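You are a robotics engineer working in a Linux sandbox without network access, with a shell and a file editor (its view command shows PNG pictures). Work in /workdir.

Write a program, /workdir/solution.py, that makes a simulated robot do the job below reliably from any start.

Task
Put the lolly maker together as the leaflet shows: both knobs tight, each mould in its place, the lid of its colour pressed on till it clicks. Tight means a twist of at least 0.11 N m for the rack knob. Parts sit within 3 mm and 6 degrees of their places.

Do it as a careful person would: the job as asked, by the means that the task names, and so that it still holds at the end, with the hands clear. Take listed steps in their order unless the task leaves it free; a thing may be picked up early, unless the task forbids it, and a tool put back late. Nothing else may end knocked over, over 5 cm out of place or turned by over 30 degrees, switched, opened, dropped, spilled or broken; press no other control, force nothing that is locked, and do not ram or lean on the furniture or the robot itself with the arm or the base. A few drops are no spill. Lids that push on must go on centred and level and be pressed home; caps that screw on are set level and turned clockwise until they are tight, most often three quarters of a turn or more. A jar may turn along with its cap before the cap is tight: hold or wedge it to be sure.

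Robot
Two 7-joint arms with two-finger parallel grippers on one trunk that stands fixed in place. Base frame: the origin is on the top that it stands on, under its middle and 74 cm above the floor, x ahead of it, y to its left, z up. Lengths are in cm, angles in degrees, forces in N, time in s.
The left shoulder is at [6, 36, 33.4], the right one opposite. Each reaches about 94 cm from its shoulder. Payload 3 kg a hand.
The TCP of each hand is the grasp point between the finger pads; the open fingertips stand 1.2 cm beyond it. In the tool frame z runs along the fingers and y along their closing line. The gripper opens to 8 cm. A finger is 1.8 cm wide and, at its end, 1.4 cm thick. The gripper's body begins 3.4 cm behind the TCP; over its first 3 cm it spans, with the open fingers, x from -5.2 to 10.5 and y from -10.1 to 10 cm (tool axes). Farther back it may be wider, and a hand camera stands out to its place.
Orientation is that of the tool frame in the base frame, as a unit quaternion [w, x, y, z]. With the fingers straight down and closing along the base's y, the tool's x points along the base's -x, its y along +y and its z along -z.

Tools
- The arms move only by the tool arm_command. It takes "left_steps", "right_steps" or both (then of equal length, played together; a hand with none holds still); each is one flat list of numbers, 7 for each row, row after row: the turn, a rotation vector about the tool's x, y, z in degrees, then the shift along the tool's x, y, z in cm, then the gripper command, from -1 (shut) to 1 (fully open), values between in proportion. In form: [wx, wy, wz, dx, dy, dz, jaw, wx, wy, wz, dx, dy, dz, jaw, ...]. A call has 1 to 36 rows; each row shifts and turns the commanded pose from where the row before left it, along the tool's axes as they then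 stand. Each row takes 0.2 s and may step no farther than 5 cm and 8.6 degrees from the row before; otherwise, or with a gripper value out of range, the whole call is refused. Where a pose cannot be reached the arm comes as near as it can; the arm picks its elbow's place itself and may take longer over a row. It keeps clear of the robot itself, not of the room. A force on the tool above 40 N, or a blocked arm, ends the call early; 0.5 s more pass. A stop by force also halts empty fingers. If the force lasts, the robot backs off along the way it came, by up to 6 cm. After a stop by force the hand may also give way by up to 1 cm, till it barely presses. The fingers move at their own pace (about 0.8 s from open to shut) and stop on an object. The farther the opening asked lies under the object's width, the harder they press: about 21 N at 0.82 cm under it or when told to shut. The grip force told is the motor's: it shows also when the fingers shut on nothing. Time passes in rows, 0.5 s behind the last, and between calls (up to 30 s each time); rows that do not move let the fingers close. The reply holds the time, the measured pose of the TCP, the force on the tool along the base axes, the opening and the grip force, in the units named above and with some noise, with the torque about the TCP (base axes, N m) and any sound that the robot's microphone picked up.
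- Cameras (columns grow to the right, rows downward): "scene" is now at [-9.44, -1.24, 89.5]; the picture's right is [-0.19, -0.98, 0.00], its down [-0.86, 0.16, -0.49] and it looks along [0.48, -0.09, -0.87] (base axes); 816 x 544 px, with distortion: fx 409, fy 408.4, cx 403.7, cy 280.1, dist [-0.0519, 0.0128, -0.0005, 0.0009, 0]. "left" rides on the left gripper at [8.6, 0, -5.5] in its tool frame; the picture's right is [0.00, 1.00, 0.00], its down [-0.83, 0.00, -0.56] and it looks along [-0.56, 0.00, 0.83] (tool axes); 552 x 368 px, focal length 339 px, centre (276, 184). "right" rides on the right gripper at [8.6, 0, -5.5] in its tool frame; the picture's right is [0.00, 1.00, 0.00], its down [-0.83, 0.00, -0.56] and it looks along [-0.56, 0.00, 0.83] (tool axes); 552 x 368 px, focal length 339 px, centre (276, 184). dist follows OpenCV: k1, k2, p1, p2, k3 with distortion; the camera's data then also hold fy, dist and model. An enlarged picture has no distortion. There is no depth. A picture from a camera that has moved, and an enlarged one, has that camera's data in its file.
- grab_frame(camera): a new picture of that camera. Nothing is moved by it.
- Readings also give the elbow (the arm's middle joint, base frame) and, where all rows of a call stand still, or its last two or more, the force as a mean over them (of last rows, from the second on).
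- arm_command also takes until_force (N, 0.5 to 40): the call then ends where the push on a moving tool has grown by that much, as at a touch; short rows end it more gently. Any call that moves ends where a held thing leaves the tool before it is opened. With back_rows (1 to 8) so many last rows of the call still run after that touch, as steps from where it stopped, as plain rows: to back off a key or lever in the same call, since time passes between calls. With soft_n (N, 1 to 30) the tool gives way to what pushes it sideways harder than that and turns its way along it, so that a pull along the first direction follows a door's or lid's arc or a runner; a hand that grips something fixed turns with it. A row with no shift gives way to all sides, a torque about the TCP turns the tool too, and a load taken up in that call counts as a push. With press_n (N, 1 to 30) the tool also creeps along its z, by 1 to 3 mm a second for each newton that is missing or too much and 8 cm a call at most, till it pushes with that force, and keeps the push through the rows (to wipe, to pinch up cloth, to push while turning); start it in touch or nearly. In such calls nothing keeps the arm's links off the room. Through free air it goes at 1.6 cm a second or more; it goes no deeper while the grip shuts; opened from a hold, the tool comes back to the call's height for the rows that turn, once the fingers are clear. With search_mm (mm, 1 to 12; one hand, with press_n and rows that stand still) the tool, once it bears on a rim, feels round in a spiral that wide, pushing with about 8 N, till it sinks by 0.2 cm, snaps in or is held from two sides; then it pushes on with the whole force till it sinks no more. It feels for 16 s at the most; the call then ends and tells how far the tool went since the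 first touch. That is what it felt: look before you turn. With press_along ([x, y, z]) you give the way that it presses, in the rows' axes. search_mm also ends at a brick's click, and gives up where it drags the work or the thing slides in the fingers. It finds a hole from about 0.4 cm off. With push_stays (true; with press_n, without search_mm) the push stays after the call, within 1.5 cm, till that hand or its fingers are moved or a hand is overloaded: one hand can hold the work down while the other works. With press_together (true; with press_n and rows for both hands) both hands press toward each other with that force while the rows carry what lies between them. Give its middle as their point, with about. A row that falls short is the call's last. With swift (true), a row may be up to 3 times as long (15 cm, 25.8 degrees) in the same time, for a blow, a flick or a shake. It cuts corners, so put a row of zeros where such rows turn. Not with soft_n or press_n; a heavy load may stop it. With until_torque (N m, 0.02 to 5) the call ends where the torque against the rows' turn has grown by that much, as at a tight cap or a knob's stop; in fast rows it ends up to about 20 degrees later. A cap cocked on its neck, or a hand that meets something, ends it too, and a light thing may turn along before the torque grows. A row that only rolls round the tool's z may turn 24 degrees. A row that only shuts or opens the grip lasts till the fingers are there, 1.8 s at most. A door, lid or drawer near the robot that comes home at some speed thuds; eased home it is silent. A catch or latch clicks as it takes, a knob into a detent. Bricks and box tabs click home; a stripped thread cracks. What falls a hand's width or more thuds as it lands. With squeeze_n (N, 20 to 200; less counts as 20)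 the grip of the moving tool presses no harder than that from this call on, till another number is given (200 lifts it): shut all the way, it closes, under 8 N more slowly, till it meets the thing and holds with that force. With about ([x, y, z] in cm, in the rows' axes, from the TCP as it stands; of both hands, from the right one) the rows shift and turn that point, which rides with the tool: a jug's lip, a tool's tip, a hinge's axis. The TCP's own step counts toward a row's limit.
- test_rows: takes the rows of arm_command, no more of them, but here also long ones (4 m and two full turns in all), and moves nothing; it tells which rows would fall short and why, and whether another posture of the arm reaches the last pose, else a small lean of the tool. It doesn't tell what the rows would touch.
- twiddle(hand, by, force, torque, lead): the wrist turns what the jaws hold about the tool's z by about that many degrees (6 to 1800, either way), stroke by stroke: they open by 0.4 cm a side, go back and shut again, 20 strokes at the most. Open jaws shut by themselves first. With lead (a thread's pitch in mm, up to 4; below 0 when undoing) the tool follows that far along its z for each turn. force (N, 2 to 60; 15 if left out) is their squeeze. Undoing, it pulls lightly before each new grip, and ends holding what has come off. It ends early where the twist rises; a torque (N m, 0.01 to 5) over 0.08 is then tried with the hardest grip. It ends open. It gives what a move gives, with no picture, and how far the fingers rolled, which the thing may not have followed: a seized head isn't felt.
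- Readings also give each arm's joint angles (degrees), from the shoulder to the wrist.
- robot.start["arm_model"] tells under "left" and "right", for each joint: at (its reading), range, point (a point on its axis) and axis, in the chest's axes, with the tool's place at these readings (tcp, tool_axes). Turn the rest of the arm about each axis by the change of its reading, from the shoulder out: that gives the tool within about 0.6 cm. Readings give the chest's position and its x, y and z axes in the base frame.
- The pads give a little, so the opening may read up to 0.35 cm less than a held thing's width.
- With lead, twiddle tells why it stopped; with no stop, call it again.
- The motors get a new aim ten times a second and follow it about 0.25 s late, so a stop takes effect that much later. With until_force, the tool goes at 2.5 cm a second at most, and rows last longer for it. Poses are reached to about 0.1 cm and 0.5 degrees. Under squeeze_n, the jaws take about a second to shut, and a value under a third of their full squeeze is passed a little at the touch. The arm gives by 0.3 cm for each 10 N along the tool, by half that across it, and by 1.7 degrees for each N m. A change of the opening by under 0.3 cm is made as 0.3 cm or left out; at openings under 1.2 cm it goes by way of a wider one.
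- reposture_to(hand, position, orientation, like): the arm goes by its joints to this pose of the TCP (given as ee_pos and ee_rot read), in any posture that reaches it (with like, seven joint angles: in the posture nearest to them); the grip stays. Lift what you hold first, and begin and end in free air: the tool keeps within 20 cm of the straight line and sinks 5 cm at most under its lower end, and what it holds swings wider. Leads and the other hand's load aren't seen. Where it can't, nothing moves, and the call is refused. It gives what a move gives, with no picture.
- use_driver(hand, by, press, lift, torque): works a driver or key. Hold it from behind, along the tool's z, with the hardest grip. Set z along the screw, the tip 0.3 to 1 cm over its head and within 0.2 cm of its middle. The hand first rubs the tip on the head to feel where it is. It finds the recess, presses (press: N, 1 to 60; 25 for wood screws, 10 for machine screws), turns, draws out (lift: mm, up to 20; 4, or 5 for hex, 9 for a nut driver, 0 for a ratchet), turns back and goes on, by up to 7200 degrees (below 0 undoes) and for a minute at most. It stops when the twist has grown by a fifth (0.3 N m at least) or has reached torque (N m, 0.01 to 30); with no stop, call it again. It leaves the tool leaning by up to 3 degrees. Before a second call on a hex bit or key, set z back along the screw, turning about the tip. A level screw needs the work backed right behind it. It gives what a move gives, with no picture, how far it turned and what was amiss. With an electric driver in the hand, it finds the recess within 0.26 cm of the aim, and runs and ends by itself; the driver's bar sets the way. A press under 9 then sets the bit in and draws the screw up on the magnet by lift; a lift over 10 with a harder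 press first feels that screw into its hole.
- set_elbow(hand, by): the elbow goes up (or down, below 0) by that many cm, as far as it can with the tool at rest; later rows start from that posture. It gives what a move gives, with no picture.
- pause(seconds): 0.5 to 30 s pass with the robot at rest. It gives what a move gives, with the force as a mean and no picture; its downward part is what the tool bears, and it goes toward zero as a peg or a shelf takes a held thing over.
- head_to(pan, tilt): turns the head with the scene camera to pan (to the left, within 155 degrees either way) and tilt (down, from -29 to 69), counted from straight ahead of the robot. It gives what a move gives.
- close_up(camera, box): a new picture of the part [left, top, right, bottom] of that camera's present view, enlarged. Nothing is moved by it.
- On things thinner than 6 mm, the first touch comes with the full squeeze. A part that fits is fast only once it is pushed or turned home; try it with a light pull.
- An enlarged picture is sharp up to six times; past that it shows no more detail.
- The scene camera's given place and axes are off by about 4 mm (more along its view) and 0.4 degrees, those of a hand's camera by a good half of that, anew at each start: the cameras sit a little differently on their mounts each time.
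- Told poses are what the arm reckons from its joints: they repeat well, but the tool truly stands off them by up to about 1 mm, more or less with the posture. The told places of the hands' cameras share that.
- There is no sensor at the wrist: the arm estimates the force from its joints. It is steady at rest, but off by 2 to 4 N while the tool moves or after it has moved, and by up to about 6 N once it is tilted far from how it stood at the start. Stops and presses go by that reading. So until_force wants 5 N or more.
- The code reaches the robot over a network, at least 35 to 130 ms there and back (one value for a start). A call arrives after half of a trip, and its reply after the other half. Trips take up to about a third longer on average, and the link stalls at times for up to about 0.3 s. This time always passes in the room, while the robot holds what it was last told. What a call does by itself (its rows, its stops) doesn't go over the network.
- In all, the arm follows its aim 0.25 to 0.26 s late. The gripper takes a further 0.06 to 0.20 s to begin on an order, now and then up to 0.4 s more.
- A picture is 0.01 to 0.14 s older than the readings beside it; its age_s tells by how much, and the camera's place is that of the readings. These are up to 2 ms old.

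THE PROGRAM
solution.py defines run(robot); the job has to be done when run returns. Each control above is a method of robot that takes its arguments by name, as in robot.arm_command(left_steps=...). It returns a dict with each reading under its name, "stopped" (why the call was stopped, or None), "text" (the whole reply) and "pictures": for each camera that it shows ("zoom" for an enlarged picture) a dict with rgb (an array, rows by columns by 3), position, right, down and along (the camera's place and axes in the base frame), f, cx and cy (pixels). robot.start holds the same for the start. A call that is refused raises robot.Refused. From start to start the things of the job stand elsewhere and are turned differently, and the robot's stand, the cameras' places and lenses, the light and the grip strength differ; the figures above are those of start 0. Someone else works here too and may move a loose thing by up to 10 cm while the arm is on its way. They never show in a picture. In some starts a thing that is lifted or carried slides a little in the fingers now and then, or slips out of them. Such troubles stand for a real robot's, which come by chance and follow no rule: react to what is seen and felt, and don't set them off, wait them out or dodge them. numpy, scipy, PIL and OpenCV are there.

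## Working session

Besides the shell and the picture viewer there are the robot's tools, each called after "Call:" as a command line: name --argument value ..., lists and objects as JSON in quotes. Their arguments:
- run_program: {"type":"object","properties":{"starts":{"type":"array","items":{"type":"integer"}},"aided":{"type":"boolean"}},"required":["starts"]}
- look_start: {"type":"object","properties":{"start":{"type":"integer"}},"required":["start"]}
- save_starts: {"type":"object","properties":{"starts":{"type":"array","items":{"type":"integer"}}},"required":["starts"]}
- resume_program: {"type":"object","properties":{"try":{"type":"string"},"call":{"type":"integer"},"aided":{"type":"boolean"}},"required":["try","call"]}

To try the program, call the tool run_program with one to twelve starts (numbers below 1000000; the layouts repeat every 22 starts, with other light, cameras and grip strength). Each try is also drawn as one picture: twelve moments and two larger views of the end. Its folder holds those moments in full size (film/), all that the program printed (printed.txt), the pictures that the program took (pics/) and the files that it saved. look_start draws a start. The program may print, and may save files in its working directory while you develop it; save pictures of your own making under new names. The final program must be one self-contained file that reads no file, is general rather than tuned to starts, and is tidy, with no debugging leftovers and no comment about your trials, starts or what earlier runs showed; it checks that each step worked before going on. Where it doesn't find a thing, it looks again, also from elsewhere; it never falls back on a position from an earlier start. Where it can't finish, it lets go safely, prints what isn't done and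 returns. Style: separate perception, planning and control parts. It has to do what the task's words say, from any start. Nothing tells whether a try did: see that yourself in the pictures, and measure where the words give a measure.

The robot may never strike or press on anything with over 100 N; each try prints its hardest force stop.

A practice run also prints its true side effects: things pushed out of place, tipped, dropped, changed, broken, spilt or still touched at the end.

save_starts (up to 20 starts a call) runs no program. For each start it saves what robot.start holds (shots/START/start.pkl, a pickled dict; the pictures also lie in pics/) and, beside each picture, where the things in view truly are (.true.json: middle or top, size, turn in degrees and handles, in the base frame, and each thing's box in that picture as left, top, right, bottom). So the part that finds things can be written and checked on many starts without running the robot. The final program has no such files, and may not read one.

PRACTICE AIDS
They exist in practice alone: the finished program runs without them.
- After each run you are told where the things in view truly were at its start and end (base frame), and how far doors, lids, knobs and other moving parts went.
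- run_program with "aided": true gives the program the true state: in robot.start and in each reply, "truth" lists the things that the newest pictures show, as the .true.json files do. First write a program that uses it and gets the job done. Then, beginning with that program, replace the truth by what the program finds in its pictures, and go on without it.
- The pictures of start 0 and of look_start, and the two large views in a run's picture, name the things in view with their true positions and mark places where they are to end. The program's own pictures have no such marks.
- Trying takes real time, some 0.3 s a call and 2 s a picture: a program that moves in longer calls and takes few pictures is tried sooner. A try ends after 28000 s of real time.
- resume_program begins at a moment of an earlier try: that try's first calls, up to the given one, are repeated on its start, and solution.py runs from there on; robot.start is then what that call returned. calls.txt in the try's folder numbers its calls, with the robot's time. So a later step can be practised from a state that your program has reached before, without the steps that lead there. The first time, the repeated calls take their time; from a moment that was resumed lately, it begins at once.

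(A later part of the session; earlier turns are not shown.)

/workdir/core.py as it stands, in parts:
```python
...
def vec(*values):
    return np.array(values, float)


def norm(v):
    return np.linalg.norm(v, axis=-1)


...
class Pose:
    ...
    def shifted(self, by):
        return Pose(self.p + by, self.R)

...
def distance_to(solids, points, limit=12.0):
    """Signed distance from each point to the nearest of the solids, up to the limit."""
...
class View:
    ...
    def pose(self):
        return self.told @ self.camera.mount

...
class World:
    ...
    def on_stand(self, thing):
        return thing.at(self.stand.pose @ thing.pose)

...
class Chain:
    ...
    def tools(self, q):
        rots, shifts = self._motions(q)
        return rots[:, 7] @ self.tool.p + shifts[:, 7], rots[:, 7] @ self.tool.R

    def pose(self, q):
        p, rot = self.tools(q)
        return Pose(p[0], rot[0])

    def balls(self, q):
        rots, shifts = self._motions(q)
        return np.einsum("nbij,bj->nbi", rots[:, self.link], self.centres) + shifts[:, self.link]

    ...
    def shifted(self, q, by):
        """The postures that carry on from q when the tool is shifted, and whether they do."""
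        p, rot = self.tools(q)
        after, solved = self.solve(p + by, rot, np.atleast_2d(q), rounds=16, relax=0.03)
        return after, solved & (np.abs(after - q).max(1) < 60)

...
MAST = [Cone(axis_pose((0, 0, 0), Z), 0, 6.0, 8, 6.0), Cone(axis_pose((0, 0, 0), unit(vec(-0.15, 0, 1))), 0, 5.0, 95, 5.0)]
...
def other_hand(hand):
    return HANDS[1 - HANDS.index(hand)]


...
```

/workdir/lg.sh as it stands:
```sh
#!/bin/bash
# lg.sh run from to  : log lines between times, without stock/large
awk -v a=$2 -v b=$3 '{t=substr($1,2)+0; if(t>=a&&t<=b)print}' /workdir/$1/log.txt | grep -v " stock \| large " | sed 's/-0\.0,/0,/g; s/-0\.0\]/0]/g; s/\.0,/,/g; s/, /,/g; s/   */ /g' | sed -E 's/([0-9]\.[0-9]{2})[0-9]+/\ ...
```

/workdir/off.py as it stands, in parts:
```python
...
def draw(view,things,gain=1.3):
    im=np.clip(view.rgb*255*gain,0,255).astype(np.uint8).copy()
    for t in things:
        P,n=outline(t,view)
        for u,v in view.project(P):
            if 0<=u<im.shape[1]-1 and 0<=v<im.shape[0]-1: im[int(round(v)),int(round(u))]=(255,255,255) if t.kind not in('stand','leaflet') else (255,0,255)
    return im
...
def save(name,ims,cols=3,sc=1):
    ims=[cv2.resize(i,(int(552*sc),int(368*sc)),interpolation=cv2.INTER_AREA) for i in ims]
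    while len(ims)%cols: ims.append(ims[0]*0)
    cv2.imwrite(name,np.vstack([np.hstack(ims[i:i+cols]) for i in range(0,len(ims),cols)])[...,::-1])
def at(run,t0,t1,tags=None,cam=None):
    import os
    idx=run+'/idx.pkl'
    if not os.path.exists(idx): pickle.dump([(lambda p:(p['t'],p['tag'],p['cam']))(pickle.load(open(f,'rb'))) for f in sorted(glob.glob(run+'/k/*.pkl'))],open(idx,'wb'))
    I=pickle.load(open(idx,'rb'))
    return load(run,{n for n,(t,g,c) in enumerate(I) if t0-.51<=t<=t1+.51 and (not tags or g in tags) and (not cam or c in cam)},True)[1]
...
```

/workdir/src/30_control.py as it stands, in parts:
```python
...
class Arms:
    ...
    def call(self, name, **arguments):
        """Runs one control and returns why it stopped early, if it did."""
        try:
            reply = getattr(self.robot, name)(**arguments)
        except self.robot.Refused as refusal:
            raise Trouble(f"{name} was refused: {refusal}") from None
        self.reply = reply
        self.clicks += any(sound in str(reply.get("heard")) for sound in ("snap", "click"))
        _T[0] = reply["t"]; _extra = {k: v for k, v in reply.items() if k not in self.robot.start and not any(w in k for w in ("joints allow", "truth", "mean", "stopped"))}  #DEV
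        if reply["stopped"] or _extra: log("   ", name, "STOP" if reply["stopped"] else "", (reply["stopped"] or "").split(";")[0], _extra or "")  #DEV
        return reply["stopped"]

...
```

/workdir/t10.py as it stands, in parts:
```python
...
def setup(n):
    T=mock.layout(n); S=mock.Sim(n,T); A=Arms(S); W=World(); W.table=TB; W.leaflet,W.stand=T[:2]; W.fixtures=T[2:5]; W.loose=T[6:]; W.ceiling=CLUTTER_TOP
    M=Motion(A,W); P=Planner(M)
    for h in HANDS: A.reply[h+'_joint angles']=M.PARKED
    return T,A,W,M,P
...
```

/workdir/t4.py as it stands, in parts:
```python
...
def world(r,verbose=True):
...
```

```bash
cd /workdir; for s in 46 47; do echo "== $s"; grep -n "STOP" runs/024_start$s/log.txt | grep -v "changed by as much" | cut -c1-260; done; ./lg.sh runs/024_start47 480 900 200 | head -70
```

```text
== 46
87:[565]     twiddle STOP the twist at the wrist rose to the torque asked for {'fingers rolled': 247.0, 'strokes': 5}
89:[566]     arm_command STOP stopped in row 1 (left hand): the force on the tool passed its limit at 54 N (the readings are from after the stop) {'stops so far': '1, the hardest at 54 N'}
182:[833]     twiddle STOP the twist at the wrist rose to the torque asked for {'stops so far': '1, the hardest at 54 N', 'fingers rolled': 375.0, 'strokes': 4}
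== 47
89:[470]     twiddle STOP the twist at the wrist rose to the torque asked for {'fingers rolled': 390.0, 'strokes': 5}
119:[592]     twiddle STOP the force on the tool passed its limit at 40 N (the readings are from after the stop) {'stops so far': '1, the hardest at 40 N', 'fingers rolled': 550.0, 'strokes': 4}
184:[728]     twiddle STOP the force on the tool passed its limit at 399 N (the readings are from after the stop) {'stops so far': '2, the hardest at 399 N', 'fingers rolled': 600.0, 'strokes': 5}
242:[815]     twiddle STOP the twist at the wrist rose to the torque asked for {'stops so far': '2, the hardest at 399 N', 'fingers rolled': 429.0, 'strokes': 5}
[495] confirm knob [86.98,24.41,1.55] shift 0.07 sup 1.0 1.0 share 0.81
[495] joint [86.97,24.38,1.55] tilt 0.0 sup 1.0
[503] advance left short [0.03,0.04,-0.05] force [0.4,0.8,1.4]
[504] closed left gap 2.62 for 2.62 force [0.4,1,1.3]
[508] held [0.02,0,0.07] [0,0.04,0] sup 1.0 0.53 1 gap 2.62
[508] STEP the right knob
[508] place left [51.05,13.98,6.52] tilt 16.04 4.02 cost 1.42 [20.69,15.38,3.5,125.83,7.22,53.62,-159.92]
[518] held [-0.01,0,0] [0.01,-0.62,0] sup 0.94 0.53 1 gap 2.62
[518] stand [0.01,-0.09,0] -0.05 sup 0.86 0.73
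[523] advance left short [0,0.05,-0.01] force [1.2,2.2,2.9]
[523] held [0,0,0.01] [0.01,-0.04,0] sup 0.85 0.34 1 gap 2.62
[523] stand [-0.03,-0.03,0.0] 0.07 sup 0.63 0.43
[530] STOP row 11 (left hand): force 
[530] sunk [0.05,0.04,0.58] force [0.7,1.3,4.9]
[534] stand [0,0.07,0] 0.07 sup 0.81 0.74
[534] seated knob [0,0.01,0.47] tilt 0.05 sup 1.0 0.32
[534] STEP the right knob
[545] stand [-0.04,0.07,0.0] 0.06 sup 0.92 0.47
[549] advance right short [0,0.03,-0.07] force [0.1,1.2,1.1]
[550] closed right gap 2.59 for 2.6 force [0,0.9,1.1]
[550] screw left [21.41,11.1,4.49,137.45,-1.66,31.49,-36.68] [-1.09,8.14,43.78,145.12,-11.48,29.48,-3.61]
[556] stand [0.03,-0.14,0] -0.25 sup 0.88 0.54
[560] advance left short [0.04,0.04,0.03] force [1.8,0.3,2.7]
[561] closed left gap 2.62 for 2.62 force [3,2.8,3.3]
[592] twiddle STOP the force on the tool passed its limit at 40 N (the readings are from after the stop) {'stops so far': '1,the hardest at 40 N','fingers rolled': 550,'strokes': 4}
[592] twiddled [-0.07,0.05,-0.2] 4.08 [-1.3,0,1.5] -148.5
[594] {'stops so far': '1,the hardest at 40 N'}
[596] {'stops so far': '1,the hardest at 40 N'}
[596] stand [-0.13,0.17,0.0] 1.16 sup 0.86 0.54
[596] seated knob [0.01,0.02,0.51] tilt 0.04 sup 1.0 0.56
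[598] {'stops so far': '1,the hardest at 40 N'}
[601] {'stops so far': '1,the hardest at 40 N'}
[601] TROUBLE the knob is not down and tight 
[603] reposture_to {'stops so far': '1,the hardest at 40 N'}
[605] reposture_to {'stops so far': '1,the hardest at 40 N'}
[606] reposture_to {'stops so far': '1,the hardest at 40 N'}
[607] {'stops so far': '1,the hardest at 40 N'}
[611] reposture_to {'stops so far': '1,the hardest at 40 N'}
[612] {'stops so far': '1,the hardest at 40 N'}
[615] reposture_to {'stops so far': '1,the hardest at 40 N'}
[615] stand [-0.03,-0.02,0.0] 0.05 sup 0.94 0.73
[615] mounted 3 loose 12
[615] STEP the right knob
[621] reposture_to {'stops so far': '1,the hardest at 40 N'}
[623] reposture_to {'stops so far': '1,the hardest at 40 N'}
[624] {'stops so far': '1,the hardest at 40 N'}
[624] stand [-0.05,0.1,0.0] -0.08 sup 0.94 0.46
[626] {'stops so far': '1,the hardest at 40 N'}
[629] {'stops so far': '1,the hardest at 40 N'}
[630] {'stops so far': '1,the hardest at 40 N'}
[630] advance right short [-0.03,-0.03,0.02] force [-0.8,0.3,0.6]
[631] {'stops so far': '1,the hardest at 40 N'}
[631] closed right gap 2.59 for 2.6 force [-0.7,0.2,0.9]
[631] screw left [21.34,10.61,4.51,138.2,-1.61,31.24,-35.89] [-1.49,8.15,44.16,145.17,-11.57,29.48,-4.56]
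[634] reposture_to {'stops so far': '1,the hardest at 40 N'}
[636] reposture_to {'stops so far': '1,the hardest at 40 N'}
[637] {'stops so far': '1,the hardest at 40 N'}
[637] stand [0.07,-0.12,0.0] -0.22 sup 0.81 0.54
[639] {'stops so far': '1,the hardest at 40 N'}
[642] {'stops so far': '1,the hardest at 40 N'}
[643] {'stops so far': '1,the hardest at 40 N'}
[644] {'stops so far': '1,the hardest at 40 N'}
[645] {'stops so far': '1,the hardest at 40 N'}
[646] {'stops so far': '1,the hardest at 40 N'}
[646] advance left short [-0.04,-0.1,-0.04] force [3.1,1.2,0.5]
[647] {'stops so far': '1,the hardest at 40 N'}
[647] closed left gap 2.64 for 2.62 force [1.4,-0.4,0.2]
[686] twiddle {'stops so far': '1,the hardest at 40 N','fingers rolled': 600,'strokes': 5}
[686] twiddled [-0.06,0.09,-0.13] 4.13 [-0.6,0.4,0.6] -80.3
[688] {'stops so far': '1,the hardest at 40 N'}
```

```bash
cd /workdir && sed -i 's/("joints allow", "truth", "mean", "stopped")/("joints allow", "truth", "mean", "stopped", "stops so far")/' src/30_control.py && sed -i 's/| grep -v " stock \\| large "/| grep -v " stock \\| large " | grep -v "^[^ ]* *[a-z_]* *{.stops so far[^}]*N.}$"/' lg.sh && ./lg.sh runs/024_start47 686 830 150 | sed "s/'stops so far': '[^']*',//"; echo; for s in 46 48 51 65; do echo == $s; grep "twiddle\|screw \|closed.*2.6" runs/024_start$s/log.txt | sed "s/'stops so far': '[^']*',//; s/   */ /g" | cut -c1-150; done
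```

```text
[686] twiddle {'fingers rolled': 600,'strokes': 5}
[686] twiddled [-0.06,0.09,-0.13] 4.13 [-0.6,0.4,0.6] -80.3
[728] twiddle STOP the force on the tool passed its limit at 399 N (the readings are from after the stop) {'f
[728] twiddled [0.03,0.09,-0.14] 3.55 [0.6,0.6,0.3] -130.5
[732] stand [0.08,-0.33,0.0] -0.65 sup 0.11 0.54
[732] TROUBLE the stand is not where it was 
[752] stand [-0.31,-0.26,0] -0.87 sup 0.09 0.72
[752] mounted 3 loose 12
[752] STEP the right knob
[761] stand [-0.03,0.17,0.0] 0.11 sup 0.94 0.47
[766] advance right short [-0.01,0.04,-0.04] force [0.7,0.6,0.5]
[767] closed right gap 2.59 for 2.6 force [0.8,1.5,0.3]
[767] screw left [-29.63,8.16,54.98,146.82,-13.8,29.19,-44.14] [-7.72,6.68,50.21,147.42,-10.71,28.72,-16.87]
[772] stand [0.01,-0.11,0] -0.17 sup 0.88 0.56
[777] advance left short [-0.02,0.03,0.07] force [0.7,1.3,1.5]
[778] closed left gap 2.64 for 2.62 force [0.3,2.2,1.7]
[815] twiddle STOP the twist at the wrist rose to the torque asked for {'fingers rolled': 429,'strokes': 5}
[815] twiddled [-0.03,-0.11,-0.1] 4.08 [-0.6,-0.3,1.1] -58.6
[819] stand [0.03,-0.03,0] -0.08 sup 0.95 0.46
[819] seated knob [0.01,0.02,0.08] tilt 0.02 sup 1.0 0.45
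[824] STEP the red mould at the back left
[824] pick red mould [26.84,-26.79,4.11] tilt 0.0 left place 0 3.35 5.35 cost 4.68 [36.14,41.68,40.99,99.72,-33.82,51.63,-79.81]

== 46
[260] closed left gap 2.64 for 2.68 force [0.7, -1.0, 0.8]
[306] closed left gap 2.61 for 2.62 force [0.5, -0.3, 0.3]
[350] closed left gap 2.6 for 2.6 force [0.0, -1.1, 2.1]
[350] screw right [-29.93, 22.75, 73.91, 143.92, -39.12, 36.06, -107.96] [-23.89, 27.93, 51.8, 126.2, -34.18, 40.93, -94.35]
[366] closed right gap 2.62 for 2.62 force [-1.8, -1.2, 0.2]
[398] twiddle {'fingers rolled': 600.0, 'strokes': 4}
[398] twiddled [-0.1, -0.08, -0.17] 4.09 [-4.6, 3.7, 11.1] 90.7
[453] twiddle {'fingers rolled': 600.0, 'strokes': 6}
[453] twiddled [-0.14, 0.03, -0.19] 4.01 [-0.7, 0.2, 0.9] 118.7
[509] twiddle {'fingers rolled': 600.0, 'strokes': 6}
[509] twiddled [-0.29, 0.05, -0.08] 4.07 [-1.0, -0.2, 1.1] 118.7
[565] twiddle STOP the twist at the wrist rose to the torque asked for {'fingers rolled': 247.0, 'strokes': 5}
[565] twiddled [-0.27, -0.06, -0.14] 5.86 [-0.8, -0.6, 0.2] -8.0
[598] closed left gap 2.55 for 2.62 force [0.1, 0.4, 3.4]
[652] closed right gap 2.57 for 2.6 force [1.7, -1.7, 0.1]
[652] screw left [30.29, 17.46, -3.05, 127.5, 1.6, 35.08, -1.87] [25.27, 7.35, 23.17, 143.88, -5.86, 29.48, 21.45]
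[665] closed left gap 2.66 for 2.62 force [-0.3, 0.0, 0.4]
[705] twiddle { 'fingers rolled': 600.0, 'strokes': 5}
[705] twiddled [0.02, 0.05, -0.05] 4.12 [-1.8, -1.1, -0.6] -49.8
[749] twiddle { 'fingers rolled': 600.0, 'strokes': 5}
[749] twiddled [0.11, -0.06, -0.22] 4.12 [0.7, -2.2, -0.3] -99.7
[793] twiddle { 'fingers rolled': 600.0, 'strokes': 5}
[793] twiddled [0.06, 0.0, -0.23] 4.07 [1.4, -1.0, 1.9] -151.9
[833] twiddle STOP the twist at the wrist rose to the torque asked for { 'fingers rolled': 375.0, 'strokes': 4}
[833] twiddled [0.02, 0.01, -0.2] 3.87 [0.4, -2.0, 0.5] -152.6
== 48
[251] closed left gap 2.66 for 2.68 force [-0.2, 0.8, -0.2]
[298] closed left gap 2.58 for 2.62 force [0.1, -0.4, 1.3]
[344] closed left gap 2.6 for 2.6 force [0.8, -0.6, 0.4]
[344] screw right [-31.31, 31.05, 78.31, 143.2, -49.63, 41.54, -158.82] [-30.21, 24.2, 56.12, 132.68, -33.44, 38.16, -93.89]
[362] closed right gap 2.63 for 2.62 force [-0.3, -1.9, -0.1]
[393] twiddle {'fingers rolled': 600.0, 'strokes': 4}
[393] twiddled [0.04, -0.09, -0.14] 4.14 [0.3, 0.4, 0.9] 56.0
[437] twiddle {'fingers rolled': 600.0, 'strokes': 5}
[437] twiddled [-0.04, -0.02, -0.23] 4.14 [-0.5, -0.2, -0.2] 92.5
[489] twiddle {'fingers rolled': 600.0, 'strokes': 5}
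[489] twiddled [-0.13, -0.14, -0.24] 4.12 [0.6, -0.3, 0.9] -14.9
[529] twiddle STOP the twist at the wrist rose to the torque asked for {'fingers rolled': 365.0, 'strokes': 5}
[529] twiddled [-0.11, -0.03, -0.25] 4.06 [0.9, 0.4, -1.1] 7.3
[564] closed left gap 2.55 for 2.62 force [1.5, 0.0, 0.6]
[611] closed right gap 2.58 for 2.6 force [-0.4, -0.2, 3.3]
[611] screw left [30.01, 12.9, -2.44, 134.64, 1.01, 32.47, 1.52] [14.8, 6.11, 36.26, 146.46, -7.51, 28.81, 22.65]
[624] closed left gap 2.69 for 2.62 force [-1.5, -1.0, 1.2]
[664] twiddle {'fingers rolled': 600.0, 'strokes': 5}
[664] twiddled [-0.15, 0.09, -0.11] 4.14 [-0.3, -1.4, 2.9] -46.7
[709] twiddle {'fingers rolled': 600.0, 'strokes': 5}
[709] twiddled [-0.39, 0.15, -0.16] 4.12 [1.1, 0.4, 2.8] -96.5
[752] twiddle {'fingers rolled': 600.0, 'strokes': 5}
[752] twiddled [-0.28, 0.3, -0.24] 4.03 [0.5, 0.3, 1.9] -148.2
[791] twiddle STOP the twist at the wrist rose to the torque asked for {'fingers rolled': 350.0, 'strokes': 4}
[791] twiddled [-0.25, 0.13, -0.25] 3.98 [1.9, -1.5, 2.7] -98.6
== 51
[216] closed left gap 2.65 for 2.68 force [0.4, -2.0, 0.4]
[268] closed right gap 2.62 for 2.62 force [-1.6, -1.4, 0.6]
[322] closed left gap 2.58 for 2.6 force [1.2, 0.7, 0.1]
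[322] screw right [-40.04, 22.91, 83.94, 149.65, -41.98, 35.35, -115.37] [-31.46, 19.89, 58.95, 138.07, -30.36, 35.23, -83.46]
[338] closed right gap 2.58 for 2.62 force [-0.9, -1.0, -0.2]
[370] twiddle {'fingers rolled': 600.0, 'strokes': 4}
[370] twiddled [0.11, -0.11, -0.1] 4.11 [0.4, -0.1, -0.6] 83.0
[428] twiddle {'fingers rolled': 600.0, 'strokes': 5}
[428] twiddled [-0.17, -0.4, -0.36] 5.88 [0.8, 0.0, -0.2] -4.2
[471] twiddle {'fingers rolled': 600.0, 'strokes': 5}
[471] twiddled [0.09, -0.09, -0.26] 4.15 [1.4, -0.3, -0.8] 55.1
[510] twiddle STOP the twist at the wrist rose to the torque asked for {'fingers rolled': 380.0, 'strokes': 4}
[510] twiddled [-0.02, -0.05, -0.23] 4.18 [0.7, -0.2, -0.1] 33.4
[539] closed left gap 2.58 for 2.62 force [1.2, -0.4, -1.2]
[586] closed right gap 2.58 for 2.6 force [-0.4, 0.3, -0.5]
[586] screw left [22.67, 9.42, 6.93, 140.01, -2.22, 30.65, -43.04] [19.78, 1.07, 30.05, 152.06, -1.17, 27.01, 5.46]
[598] closed left gap 2.69 for 2.62 force [0.6, -0.4, -1.6]
[638] twiddle {'fingers rolled': 600.0, 'strokes': 5}
[638] twiddled [-0.05, -0.02, -0.12] 4.11 [-2.2, -1.3, -0.4] -86.3
[681] twiddle {'fingers rolled': 600.0, 'strokes': 5}
[681] twiddled [-0.07, 0.01, -0.23] 4.11 [-1.8, -1.1, -0.3] -136.3
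[724] twiddle {'fingers rolled': 600.0, 'strokes': 4}
[724] twiddled [-0.14, 0.1, -0.22] 4.11 [-1.5, -0.9, -0.7] -188.9
[781] twiddle STOP the twist at the wrist rose to the torque asked for {'fingers rolled': 399.0, 'strokes': 6}
[781] twiddled [-0.13, 0.06, -0.16] 4.08 [-1.2, 0.1, -1.3] -34.8
== 65
[218] closed left gap 2.65 for 2.68 force [0.9, -0.7, 0.6]
[266] closed left gap 2.47 for 2.62 force [1.2, -2.0, -1.3]
[304] closed left gap 2.6 for 2.6 force [0.2, -0.7, 0.9]
[304] screw right [-28.58, 31.54, 76.04, 141.11, -49.3, 42.04, -159.18] [-30.47, 24.76, 55.53, 131.83, -33.65, 38.54, -95.07]
[318] closed right gap 2.68 for 2.62 force [2.6, 0.9, -0.2]
[349] twiddle {'fingers rolled': 600.0, 'strokes': 4}
[349] twiddled [-0.05, -0.14, -0.12] 4.24 [2.5, -1.3, -1.1] 56.9
[411] twiddle {'fingers rolled': 600.0, 'strokes': 8}
[411] twiddled [-0.08, -0.05, -0.26] 4.16 [1.5, -0.1, -0.7] 10.1
[455] twiddle {'fingers rolled': 600.0, 'strokes': 5}
[455] twiddled [-0.1, 0.0, -0.21] 4.13 [1.1, -0.3, -0.6] 64.5
[494] twiddle STOP the twist at the wrist rose to the torque asked for {'fingers rolled': 396.0, 'strokes': 4}
[494] twiddled [0.01, -0.04, -0.23] 4.16 [0.8, -1.2, -0.2] 52.4
[524] closed left gap 2.65 for 2.62 force [1.6, -1.4, 0.9]
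[567] closed right gap 2.57 for 2.6 force [1.1, -2.1, 2.3]
[567] screw left [29.1, 13.53, -2.62, 133.71, 1.14, 32.78, 0.36] [25.06, 7.03, 25.91, 144.53, -6.27, 29.29, 21.63]
[579] closed left gap 2.52 for 2.62 force [1.1, 0.9, -0.8]
[619] twiddle {'fingers rolled': 600.0, 'strokes': 5}
[619] twiddled [0.03, 0.03, -0.2] 3.98 [1.7, -0.3, 2.4] -48.1
[662] twiddle {'fingers rolled': 600.0, 'strokes': 5}
[662] twiddled [0.03, -0.05, -0.25] 3.87 [1.7, -0.2, 2.8] -96.2
[704] twiddle {'fingers rolled': 600.0, 'strokes': 5}
[704] twiddled [-0.04, 0.04, -0.17] 3.87 [0.0, -1.0, 0.4] -149.7
[743] twiddle STOP the twist at the wrist rose to the torque asked for {'fingers rolled': 376.0, 'strokes': 4}
[743] twiddled [-0.01, 0.07, -0.13] 3.87 [2.4, -0.4, -0.9] -140.9
```

```bash
cd /workdir && ls runs/024_start47 runs/024_start47/film; grep -n "twiddle" runs/024_start47/calls.txt | cut -c1-200; grep -n "twiddle" -A3 runs/024_start46/calls.txt | cut -c1-200 | sed -n 13,22p
```

```text
runs/024_start47:
calls.txt
film
film.png
k
log.txt
pics
printed.txt
solution.py
truth.pkl

runs/024_start47/film:
00_0s.png
01_44s.png
02_79s.png
03_129s.png
04_208s.png
05_291s.png
06_592s.png
07_815s.png
08_1005s.png
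09_1236s.png
10_1444s.png
11_1588s.png
224:224 336.8 s twiddle
227:227 388.1 s twiddle
230:230 430.5 s twiddle
233:233 470.2 s twiddle
290:290 592.4 s twiddle
326:326 686.1 s twiddle
329:329 728.2 s twiddle
362:362 814.8 s twiddle
236-236 569.4 s grab_frame
--
294:294 705.4 s twiddle
295-295 707.4 s arm_command
296-296 708.4 s arm_command
297:297 749.2 s twiddle
298-298 751.0 s arm_command
299-299 752.0 s arm_command
300:300 793.2 s twiddle
301-301 795.0 s arm_command
```

View /workdir/runs/024_start47/film/06_592s.png

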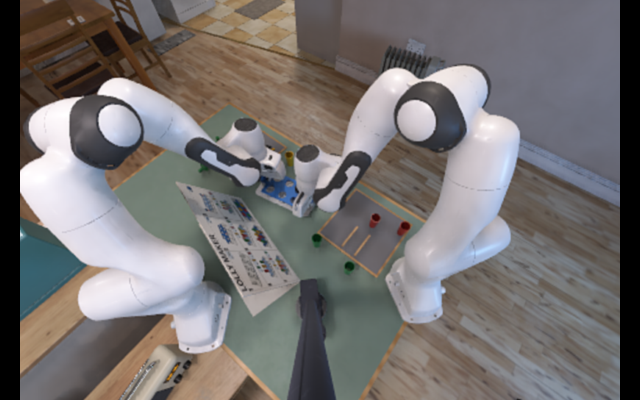

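```bash
cd /workdir && cat off.py | cut -c1-240; cat mt.py | head -20
```

```text
from core import *
import pickle,glob,time
np.set_printoptions(linewidth=200,suppress=True,precision=2)
def load(run,only=None,mounts=False):
    import os
    cams={'scene':Camera('scene',.6),'left':Camera('left',.25),'right':Camera('right',.25)}; V=[]
    for n,f in enumerate(sorted(glob.glob(run+'/k/*.pkl'))):
        if only is not None and n not in only: continue
        p=pickle.load(open(f,'rb')); p['rgb']=cv2.imdecode(p['png'],1); c=cams[p['cam']]
        if mounts: c.mount=Pose(*p['mount']); c.tint=p['tint']; c.slack=.05 if norm(c.mount.p)>0 else c.slack
        v=View(p,c); m=p['mask']; v.mask_robot([Box(Pose(a,b),h) for a,b,h in m[0]] if isinstance(m[0],list) else [] if m[0] is None else hand_boxes(v.told@CAMERA_IN_TOOL.inverse(),m[0],False),*m[1:]); v.world=unpack(p.get('world')); v.tag,
    return (pickle.load(open(run+'/truth.pkl','rb')) if os.path.exists(run+'/truth.pkl') else None),V,cams
def pic(v,gain=1.3): return np.clip(v.rgb*255*gain,0,255).astype(np.uint8)
def draw(view,things,gain=1.3):
    im=np.clip(view.rgb*255*gain,0,255).astype(np.uint8).copy()
    for t in things:
        P,n=outline(t,view)
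        for u,v in view.project(P):
            if 0<=u<im.shape[1]-1 and 0<=v<im.shape[0]-1: im[int(round(v)),int(round(u))]=(255,255,255) if t.kind not in('stand','leaflet') else (255,0,255)
    return im
def classes(v):
    m=v.maps; c=lambda k,col:m[k][...,None]*np.array(col)
    im=c('red',(255,0,0))+c('yellow',(255,255,0))+c('green',(0,255,0))+c('blue',(0,80,255))+c('wood',(120,70,30))+c('table',(30,70,60))+c('white',(200,200,200))+c('slate',(90,0,110))
    return (np.clip(im,0,255)*v.open[...,None]).astype(np.uint8)
def save(name,ims,cols=3,sc=1):
    ims=[cv2.resize(i,(int(552*sc),int(368*sc)),interpolation=cv2.INTER_AREA) for i in ims]
    while len(ims)%cols: ims.append(ims[0]*0)
    cv2.imwrite(name,np.vstack([np.hstack(ims[i:i+cols]) for i in range(0,len(ims),cols)])[...,::-1])
def at(run,t0,t1,tags=None,cam=None):
    import os
    idx=run+'/idx.pkl'
    if not os.path.exists(idx): pickle.dump([(lambda p:(p['t'],p['tag'],p['cam']))(pickle.load(open(f,'rb'))) for f in sorted(glob.glob(run+'/k/*.pkl'))],open(idx,'wb'))
    I=pickle.load(open(idx,'rb'))
    return load(run,{n for n,(t,g,c) in enumerate(I) if t0-.51<=t<=t1+.51 and (not tags or g in tags) and (not cam or c in cam)},True)[1]
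def tool_of(v): return v.told@CAMERA_IN_TOOL.inverse()

def unpack(d):
    if not d: return None
    w=World(); f=lambda e:e and Thing(e[0],e[1],Pose(e[2],e[3])); w.stand,w.leaflet=f(d['stand']),f(d['leaflet']); w.mounted,w.loose,w.fixtures=([*map(f,d[k])] for k in('mounted','loose','fixtures')); w.held={h:f(t) for h,t in d['held'].ite
    w.tools={h:Pose(*e) for h,e in d['tools'].items()}; w.inhand=[w.in_hand(h,w.tools[h]) for h in w.held]; return w
#!/usr/bin/env python3
# montage: mt.py out cols scale files...
import sys,cv2,numpy as np,os
out,cols,sc=sys.argv[1],int(sys.argv[2]),float(sys.argv[3])
ims=[]
for f in sys.argv[4:]:
    im=cv2.imread(f); im=cv2.resize(im,(int(552*sc),int(368*sc)),interpolation=cv2.INTER_AREA if im.shape[1]>552*sc else cv2.INTER_CUBIC)
    cv2.putText(im,os.path.basename(f)[:-4],(3,14),0,.45,(0,255,255),1); ims.append(im)
while len(ims)%cols: ims.append(ims[0]*0)
cv2.imwrite(out,np.vstack([np.hstack(ims[i:i+cols]) for i in range(0,len(ims),cols)]))
```

```bash
cd /workdir && python -c "
from off import *
V=at('runs/024_start47',555,597)+at('runs/024_start47',636,753)
print([(v.tag,v.camera.name,round(v.t)) for v in V])
for v in V:
    w=v.world; print(round(v.t),v.tag,{h:(t.p.round(2),round(t.yaw),round(180-t.tilt,1)) for h,t in w.tools.items()},w.stand.pose.p,round(w.stand.pose.yaw,1))
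save('v/x.png',[draw(v,[v.world.stand]+[v.world.on_stand(t) for t in v.world.mounted]) for v in V[:6]],3)
"
```

```text
[('grasp', 'left', 556), ('seated', 'left', 596), ('grasp', 'left', 637), ('seated', 'left', 732), ('survey', 'left', 743), ('survey', 'left', 748), ('survey', 'scene', 752), ('survey', 'scene', 752)]
556 grasp {'left': (array([50.99, 14.02, 13.74]), 116, np.float64(0.3)), 'right': (array([38.87, -3.97,  4.12]), -124, np.float64(0.1))} [44.94  5.06  0.  ] 56.1
596 seated {'left': (array([50.96, 13.93, 13.77]), -22, np.float64(0.4)), 'right': (array([38.86, -3.97,  4.09]), -124, np.float64(0.1))} [44.97  4.93  0.  ] 55.8
637 grasp {'left': (array([50.62, 14.22, 13.68]), 117, np.float64(0.2)), 'right': (array([38.89, -3.86,  4.05]), -123, np.float64(0.3))} [44.75  5.18  0.  ] 57.0
732 seated {'left': (array([50.75, 14.08, 13.73]), -4, np.float64(0.7)), 'right': (array([38.9 , -3.86,  4.01]), -123, np.float64(0.3))} [44.82  5.06  0.  ] 56.7
743 survey {'left': (array([54.52, 14.15, 20.21]), 0, np.float64(4.2)), 'right': (array([ 47.32, -59.74,  53.86]), 170, np.float64(2.2))} [44.82  5.06  0.  ] 56.7
748 survey {'left': (array([48.76, 17.48, 20.22]), 120, np.float64(4.0)), 'right': (array([ 47.32, -59.75,  53.87]), 170, np.float64(2.2))} [44.82  5.06  0.  ] 56.7
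752 survey {'left': (array([47.42, 59.74, 53.89]), -170, np.float64(1.9)), 'right': (array([ 47.3 , -59.75,  53.87]), 170, np.float64(2.2))} [44.82  5.06  0.  ] 56.7
752 survey {'left': (array([47.42, 59.74, 53.89]), -170, np.float64(1.9)), 'right': (array([ 47.3 , -59.75,  53.87]), 170, np.float64(2.2))} [44.82  5.06  0.  ] 56.7
```

View /workdir/v/x.png

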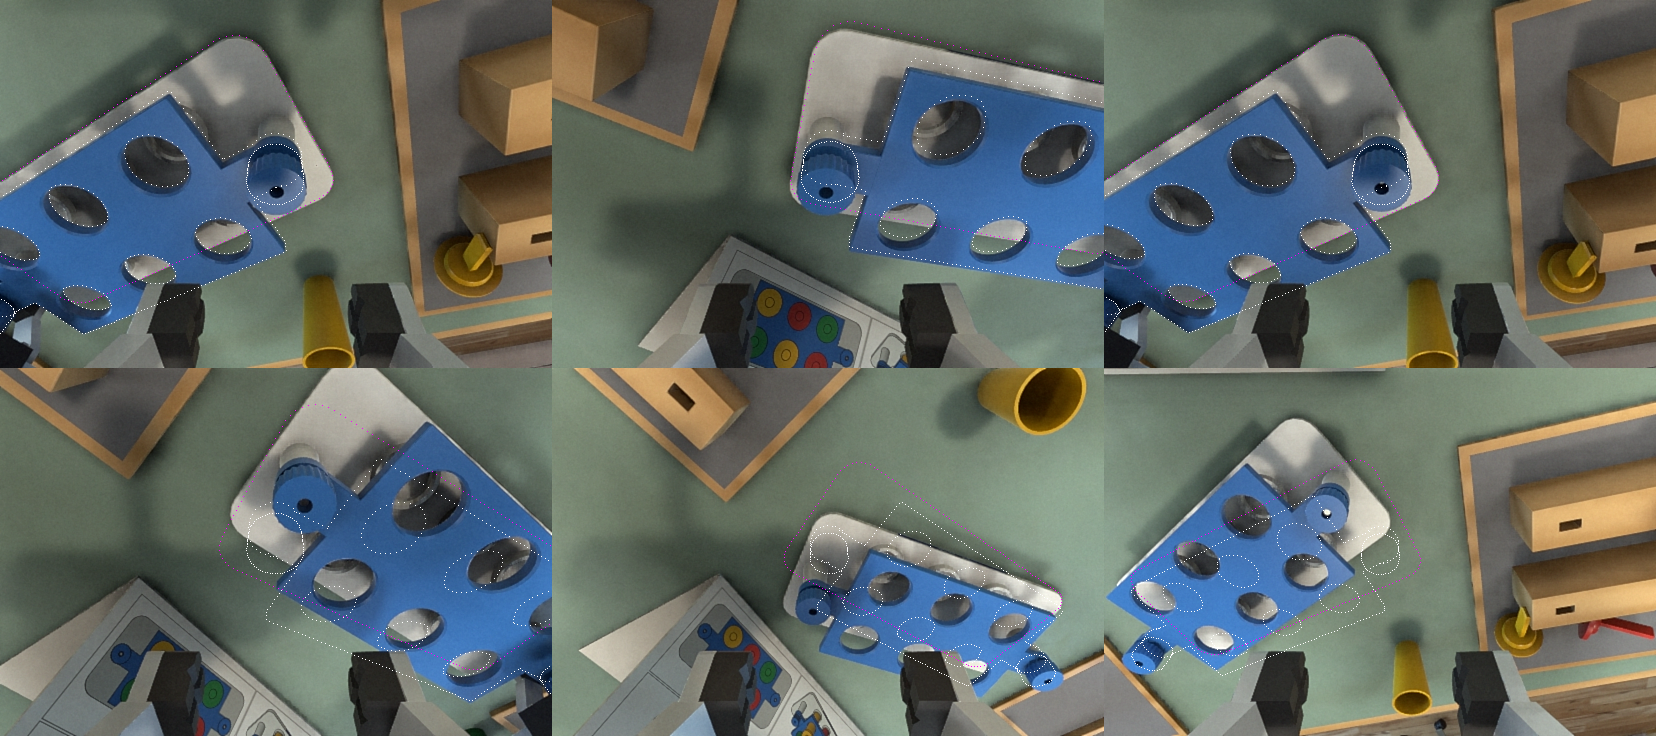

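```bash
cd /workdir && ./lg.sh runs/024_start46 560 580 220 | sed "s/'stops so far': '[^']*',//"; sed -n '228,238p' runs/024_start46/calls.txt; echo; ./lg.sh runs/024_start55 300 420 260 | head -40
```

```text
[565] twiddle STOP the twist at the wrist rose to the torque asked for {'fingers rolled': 247,'strokes': 5}
[565] twiddled [-0.27,-0.06,-0.14] 5.86 [-0.8,-0.6,0.2] -8.0
[566] STOP row 1 (left hand): the force on the tool passed its limit at 54 N (the readings are from after the stop) {'stops so far': '1,the hardest at 54 N'}
[569] stand [-0.51,0.25,0.01] -0.61 sup 0.58 0.5
[569] seated knob [-0.02,0.01,-0.14] tilt 0.04 sup 1.0 0.26
[574] STEP the right knob
[574] pick knob [86.81,16.96,0.75] tilt 0.0 left place -16 2.62 4.82 cost 4.45 [13.68,59.51,-1.94,58.82,8.96,46.75,-23.12]
228 455.1 s arm_command
229 456.1 s arm_command
230 508.7 s twiddle
231 510.4 s arm_command
232 511.4 s arm_command
233 564.8 s twiddle
234 566.5 s arm_command
235 569.1 s arm_command
236 569.4 s grab_frame
237 571.0 s arm_command
238 573.8 s arm_command

[303] advance right short [0.04,-0.02,-0.03] force [-0.2,-0.6,-0.1]
[303] held [0.01,0,0.04] [0.01,-0.62,0.0] sup 0.96 0.27 1 gap 2.46
[303] stand [0.01,-0.02,0.0] -0.03 sup 0.95 0.27
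[310] STOP row 7 (right hand): force 
[310] sunk [0.07,0.03,1.12] force [-1.5,0.5,1.1]
[312] STOP row 6 (right hand): force 
[312] sunk [-0.06,-0.03,0.6] force [0.3,-0.3,0.4]
[316] stand [-0.02,0,0.0] 0.04 sup 0.85 0.34
[316] seated knob [-0.02,0.03,0.73] tilt 0.04 sup 1.0 0.65
[316] STEP the left knob
[328] stand [0.02,-0.11,0.0] -0.07 sup 0.95 0.51
[334] advance left short [-0.02,0.01,0.04] force [-2.2,-1.9,0.5]
[335] closed left gap 2.6 for 2.6 force [-2.4,-1.6,0.6]
[335] screw right [-21.06,35.53,73.47,136.36,-51.57,45.33,-173.11] [25.89,15.02,0.23,131.29,-0.1,33.69,-130.18]
[340] reposture refused [-11.2,-18.5,55.7,144,6.9,57,-170.3] [-17.9,7.97,66.86,140.24,-21,52.12,-172.49] reposture_to was refused: it found no way there; nothing moved
[343] {'right hand out of reach,approached as far as the arm can': 'row 6 (row 6: the arm would meet the other arm; short by 1.4 cm and 5.0 degrees)'}
[343] reposture refused [-14.2,2.5,62.4,141.1,-15.2,52.5,-172.5] [-24.59,34.45,78.02,136.48,-48.9,47.24,-174.68] reposture_to was refused: it found no way there; nothing moved
[344] {'right hand out of reach,approached as far as the arm can': 'row 1 (row 1: the arm would meet the other arm; short by 1.4 cm and 5.0 degrees)'}
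[344] posture differs [-24.59,34.45,78.02,136.48,-48.9,47.24,-174.68] [-14.2,2.4,62.4,141.1,-15.1,52.5,-172.5]
[344] reposture refused [-14.2,2.4,62.4,141.1,-15.1,52.5,-172.5] [-17.63,18.97,67.94,138.73,-33.34,48.91,-172.8] reposture_to was refused: it found no way there; nothing moved
[345] {'right hand out of reach,approached as far as the arm can': 'row 1 (row 1: the arm would meet the other arm; short by 1.7 cm and 6.0 degrees)'}
[345] posture differs [-17.63,18.97,67.94,138.73,-33.34,48.91,-172.8] [-14.2,2.4,62.4,141.1,-15.1,52.5,-172.5]
[345] reposture refused [-14.2,2.4,62.4,141.1,-15.1,52.5,-172.5] [-21.06,35.53,73.47,136.36,-51.57,45.33,-173.11] reposture_to was refused: it found no way there; nothing moved
[346] {'right hand out of reach,approached as far as the arm can': 'row 1 (row 1: the arm would meet the other arm; short by 1.8 cm and 6.0 degrees)'}
[346] posture differs [-21.06,35.53,73.47,136.36,-51.57,45.33,-173.11] [-14.2,2.4,62.4,141.1,-15.1,52.5,-172.5]
[346] reposture refused [-14.2,2.4,62.4,141.1,-15.1,52.5,-172.5] [-18.95,17.84,70.5,137.82,-31.13,50.46,-173.77] reposture_to was refused: it found no way there; nothing moved
[347] {'right hand out of reach,approached as far as the arm can': 'row 1 (row 1: the arm would meet the other arm; short by 1.7 cm and 6.0 degrees)'}
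[347] posture differs [-18.95,17.84,70.5,137.82,-31.13,50.46,-173.77] [-14.2,2.4,62.4,141.1,-15.1,52.5,-172.5]
[347] reposture refused [-14.2,2.4,62.4,141.1,-15.1,52.5,-172.5] [-17.63,18.97,67.94,138.73,-33.34,48.91,-172.8] reposture_to was refused: it found no way there; nothing moved
[348] {'right hand out of reach,approached as far as the arm can': 'row 1 (row 1: the arm would meet the other arm; short by 1.7 cm and 6.0 degrees)'}
[348] posture differs [-17.63,18.97,67.94,138.73,-33.34,48.91,-172.8] [-14.2,2.4,62.4,141.1,-15.1,52.5,-172.5]
[348] reposture refused [-14.2,2.4,62.4,141.1,-15.1,52.5,-172.5] [-21.06,35.53,73.47,136.36,-51.57,45.33,-173.11] reposture_to was refused: it found no way there; nothing moved
[350] {'right hand out of reach,approached as far as the arm can': 'row 1 (row 1: the arm would meet the other arm; short by 1.8 cm and 6.0 degrees)'}
[350] posture differs [-21.06,35.53,73.47,136.36,-51.57,45.33,-173.11] [-14.2,2.4,62.4,141.1,-15.1,52.5,-172.5]
[350] reposture refused [-14.2,2.4,62.4,141.1,-15.1,52.5,-172.5] [-18.95,17.84,70.5,137.82,-31.13,50.46,-173.77] reposture_to was refused: it found no way there; nothing moved
[351] {'right hand out of reach,approached as far as the arm can': 'row 1 (row 1: the arm would meet the other arm; short by 1.7 cm and 6.0 degrees)'}
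[351] posture differs [-18.95,17.84,70.5,137.82,-31.13,50.46,-173.77] [-14.2,2.4,62.4,141.1,-15.1,52.5,-172.5]
[351] reposture refused [-14.2,2.4,62.4,141.1,-15.1,52.5,-172.5] [-17.63,18.97,67.94,138.73,-33.34,48.91,-172.8] reposture_to was refused: it found no way there; nothing moved
[352] {'right hand out of reach,approached as far as the arm can': 'row 1 (row 1: the arm would meet the other arm; short by 1.7 cm and 6.0 degrees)'}
[352] posture differs [-17.63,18.97,67.94,138.73,-33.34,48.91,-172.8] [-14.2,2.4,62.4,141.1,-15.1,52.5,-172.5]
```

```bash
cd /workdir && grep -n "differs\|refused\|STOP" runs/024_start65/log.txt | grep -v "changed by as much\|twist" | sed 's/   */ /g; s/, /,/g' | cut -c1-250 | head -24; for s in 46 47 48 51 58; do echo $s $(grep -c "differs" runs/024_start$s/log.txt) $(grep -c "refused" runs/024_start$s/log.txt)  $(grep -c "reposture_to STOP" runs/024_start$s/log.txt); done
```

```text
12:[90] posture differs [4.31,3.27,-0.74,94.67,-1.2,80.35,-49.39] [-10.7,3.3,14.7,94.7,-2.0,80.5,-48.8]
201:[932] reposture refused [18.3,42.8,47.5,93.8,-21.9,68.3,-128.2] [51.25,56.4,35.29,69.71,-32.51,63.52,-113.86] reposture_to was refused: it found no way there; nothing moved
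203:[936] posture differs [51.25,56.4,35.29,69.71,-32.51,63.52,-113.86] [37.5,66.2,58.7,70.2,-53.8,72.2,-107.2]
204:[936] reposture refused [37.5,66.2,58.7,70.2,-53.8,72.2,-107.2] [37.73,64.04,58.36,70.07,-51.69,73.2,-107.83] reposture_to was refused: it found no way there; nothing moved
205:[937] reposture refused [34.9,68.8,66.0,69.7,-59.5,76.9,-105.7] [51.17,54.76,35.59,69.53,-31.58,65.14,-114.26] reposture_to was refused: it found no way there; nothing moved
207:[938] posture differs [51.17,54.76,35.59,69.53,-31.58,65.14,-114.26] [34.9,68.8,66.0,69.7,-59.5,76.9,-105.7]
208:[938] reposture refused [34.9,68.8,66.0,69.7,-59.5,76.9,-105.7] [51.25,56.4,35.29,69.71,-32.51,63.52,-113.86] reposture_to was refused: it found no way there; nothing moved
210:[940] posture differs [51.25,56.4,35.29,69.71,-32.51,63.52,-113.86] [34.9,68.8,66.0,69.7,-59.5,76.9,-105.7]
211:[940] reposture refused [34.9,68.8,66.0,69.7,-59.5,76.9,-105.7] [51.17,54.76,35.59,69.53,-31.58,65.14,-114.26] reposture_to was refused: it found no way there; nothing moved
213:[941] posture differs [51.17,54.76,35.59,69.53,-31.58,65.14,-114.26] [34.9,68.8,66.0,69.7,-59.5,76.9,-105.7]
214:[941] reposture refused [34.9,68.8,66.0,69.7,-59.5,76.9,-105.7] [51.25,56.4,35.29,69.71,-32.51,63.52,-113.86] reposture_to was refused: it found no way there; nothing moved
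216:[942] posture differs [51.25,56.4,35.29,69.71,-32.51,63.52,-113.86] [34.9,68.8,66.0,69.7,-59.5,76.9,-105.7]
218:[942] reposture refused [34.9,68.8,66.0,69.7,-59.5,76.9,-105.7] [50.45,54.26,35.73,65.47,-34.93,68.8,-93.3] reposture_to was refused: it found no way there; nothing moved
220:[943] posture differs [50.45,54.26,35.73,65.47,-34.93,68.8,-93.3] [34.9,68.8,66.0,69.7,-59.5,76.9,-105.7]
221:[943] reposture refused [34.9,68.8,66.0,69.7,-59.5,76.9,-105.7] [50.45,54.26,35.73,65.47,-34.93,68.8,-93.3] reposture_to was refused: it found no way there; nothing moved
223:[944] posture differs [50.45,54.26,35.73,65.47,-34.93,68.8,-93.3] [34.9,68.8,66.0,69.7,-59.5,76.9,-105.7]
224:[944] reposture refused [34.9,68.8,66.0,69.7,-59.5,76.9,-105.7] [50.45,54.26,35.73,65.47,-34.93,68.8,-93.3] reposture_to was refused: it found no way there; nothing moved
226:[946] posture differs [50.45,54.26,35.73,65.47,-34.93,68.8,-93.3] [34.9,68.8,66.0,69.7,-59.5,76.9,-105.7]
227:[947] reposture refused [35.6,65.8,64.3,69.4,-56.0,77.2,-106.7] [49.61,56.93,38.9,67.56,-35.62,71.86,-104.02] reposture_to was refused: it found no way there; nothing moved
229:[948] posture differs [49.61,56.93,38.9,67.56,-35.62,71.86,-104.02] [36.1,66.1,64.1,68.9,-55.9,77.7,-106.7]
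230:[948] reposture refused [36.1,66.1,64.1,68.9,-55.9,77.7,-106.7] [63.61,48.06,13.49,65.72,-15.25,66.52,-101.34] reposture_to was refused: it found no way there; nothing moved
232:[950] posture differs [63.61,48.06,13.49,65.72,-15.25,66.52,-101.34] [33.4,81.5,84.8,66.3,-79.9,91.1,-95.9]
233:[950] reposture refused [33.4,81.5,84.8,66.3,-79.9,91.1,-95.9] [48.62,65.34,48.87,66.48,-47.57,77.75,-98.53] reposture_to was refused: it found no way there; nothing moved
235:[951] posture differs [48.62,65.34,48.87,66.48,-47.57,77.75,-98.53] [33.4,81.5,84.8,66.4,-79.9,91.0,-96.0]
46 0 0 0
47 1 1 0
48 1 0 0
51 4 3 0
58 27 45 0
```

```bash
cd /workdir && grep -h "out of reach" runs/02[24]_start*/log.txt | sed -E 's/.*\(row [0-9]+: ([^;]*);.*/\1/' | sort | uniq -c; grep -h "out of reach" runs/024_start65/log.txt | head -3 | cut -c1-220; cat > t11.py <<'EOF'
from t10 import *
import re
T,A,W,M,P=setup(0); C=A.chains
def pairs(h,q,oq):
    a,b=C[h],C[other_hand(h)]; A_,B=a.balls(np.array(q,float))[0],b.balls(np.array(oq,float))[0]
    D=norm(A_[:,None]-B)-a.radii[:,None]-b.radii
    out=sorted((round(D[np.ix_(a.link==i,b.link==j)].min(),1),i,j) for i in range(8) for j in range(8))[:3]
    m=distance_to(MAST,A_,30)-a.radii; m[a.link<2]=99
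    S=norm(A_[:,None]-A_)-a.radii[:,None]-a.radii; s=min((round(S[np.ix_(a.link==i,a.link==j)].min(),1),i,j) for i in (5,6,7) for j in (0,1,2))
    return [tuple(map(float,o)) for o in out],'mast',round(m.min(),1),int(a.link[m.argmin()]),'self',tuple(map(float,s))
if __name__=='__main__':
    hq=C['left'].shifted(vec(25.89,15.02,0.23,131.29,-0.1,33.69,-130.18)[None],(4.1-C['left'].pose(vec(25.89,15.02,0.23,131.29,-0.1,33.69,-130.18)).p[2])*Z)[0][0]; print(hq)
    for q in ([-11.2,-18.5,55.7,144,6.9,57,-170.3],[-14.2,2.5,62.4,141.1,-15.2,52.5,-172.5],[-17.9,7.97,66.86,140.24,-21,52.12,-172.49],[-21.06,35.53,73.47,136.36,-51.57,45.33,-173.11]): print(q,*pairs('right',q,hq))
    print()
    for q in ([18.3,42.8,47.5,93.8,-21.9,68.3,-128.2],[51.25,56.4,35.29,69.71,-32.51,63.52,-113.86],[37.5,66.2,58.7,70.2,-53.8,72.2,-107.2],[34.9,68.8,66.0,69.7,-59.5,76.9,-105.7],[33.4,81.5,84.8,66.3,-79.9,91.1,-95.9],[63.61,48.06,13.49,65.72,-15.25,66.52,-101.34]): print(q,*pairs('left',q,M.PARKED))
EOF
python t11.py
```

```text
    174 the arm would meet the other arm
      3 the arm would meet the robot's body
[936]     arm_command   {'left hand out of reach, approached as far as the arm can': 'row 12 (row 12: the arm would meet the other arm; short by 1.8 cm and 1.0 degrees)'}
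[938]     arm_command   {'left hand out of reach, approached as far as the arm can': 'row 1 (row 1: the arm would meet the other arm; short by 1.1 cm and 1.0 degrees)'}
[940]     arm_command   {'left hand out of reach, approached as far as the arm can': 'row 1 (row 1: the arm would meet the other arm; short by 1.4 cm and 1.0 degrees)'}
[  25.21   28.36    0.8   129.61   -1.     22.04 -129.54]
[-11.2, -18.5, 55.7, 144, 6.9, 57, -170.3] [(10.9, 7.0, 6.0), (11.6, 7.0, 5.0), (12.3, 6.0, 4.0)] mast 14.0 3 self (16.7, 5.0, 2.0)
[-14.2, 2.5, 62.4, 141.1, -15.2, 52.5, -172.5] [(7.0, 7.0, 5.0), (8.1, 7.0, 6.0), (8.6, 6.0, 5.0)] mast 20.7 3 self (16.6, 5.0, 2.0)
[-17.9, 7.97, 66.86, 140.24, -21, 52.12, -172.49] [(6.2, 7.0, 5.0), (7.9, 6.0, 5.0), (8.1, 7.0, 6.0)] mast 21.2 5 self (16.5, 5.0, 2.0)
[-21.06, 35.53, 73.47, 136.36, -51.57, 45.33, -173.11] [(4.6, 7.0, 5.0), (6.6, 6.0, 5.0), (7.0, 7.0, 6.0)] mast 20.0 7 self (16.0, 5.0, 2.0)

[18.3, 42.8, 47.5, 93.8, -21.9, 68.3, -128.2] [(20.0, 7.0, 1.0), (22.4, 7.0, 0.0), (23.3, 6.0, 1.0)] mast 23.2 2 self (22.6, 5.0, 2.0)
[51.25, 56.4, 35.29, 69.71, -32.51, 63.52, -113.86] [(5.5, 5.0, 1.0), (6.7, 6.0, 1.0), (7.3, 7.0, 0.0)] mast 13.3 3 self (23.1, 5.0, 2.0)
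[37.5, 66.2, 58.7, 70.2, -53.8, 72.2, -107.2] [(8.1, 6.0, 1.0), (8.5, 5.0, 1.0), (8.8, 7.0, 0.0)] mast 19.8 3 self (23.1, 5.0, 2.0)
[34.9, 68.8, 66.0, 69.7, -59.5, 76.9, -105.7] [(8.2, 6.0, 1.0), (8.9, 7.0, 0.0), (9.0, 5.0, 1.0)] mast 21.3 3 self (23.1, 5.0, 2.0)
[33.4, 81.5, 84.8, 66.3, -79.9, 91.1, -95.9] [(7.9, 6.0, 1.0), (8.6, 7.0, 0.0), (9.0, 5.0, 1.0)] mast 23.2 2 self (23.1, 5.0, 2.0)
[63.61, 48.06, 13.49, 65.72, -15.25, 66.52, -101.34] [(7.9, 5.0, 1.0), (9.4, 6.0, 1.0), (9.9, 7.0, 1.0)] mast 9.1 3 self (23.1, 5.0, 2.0)
```

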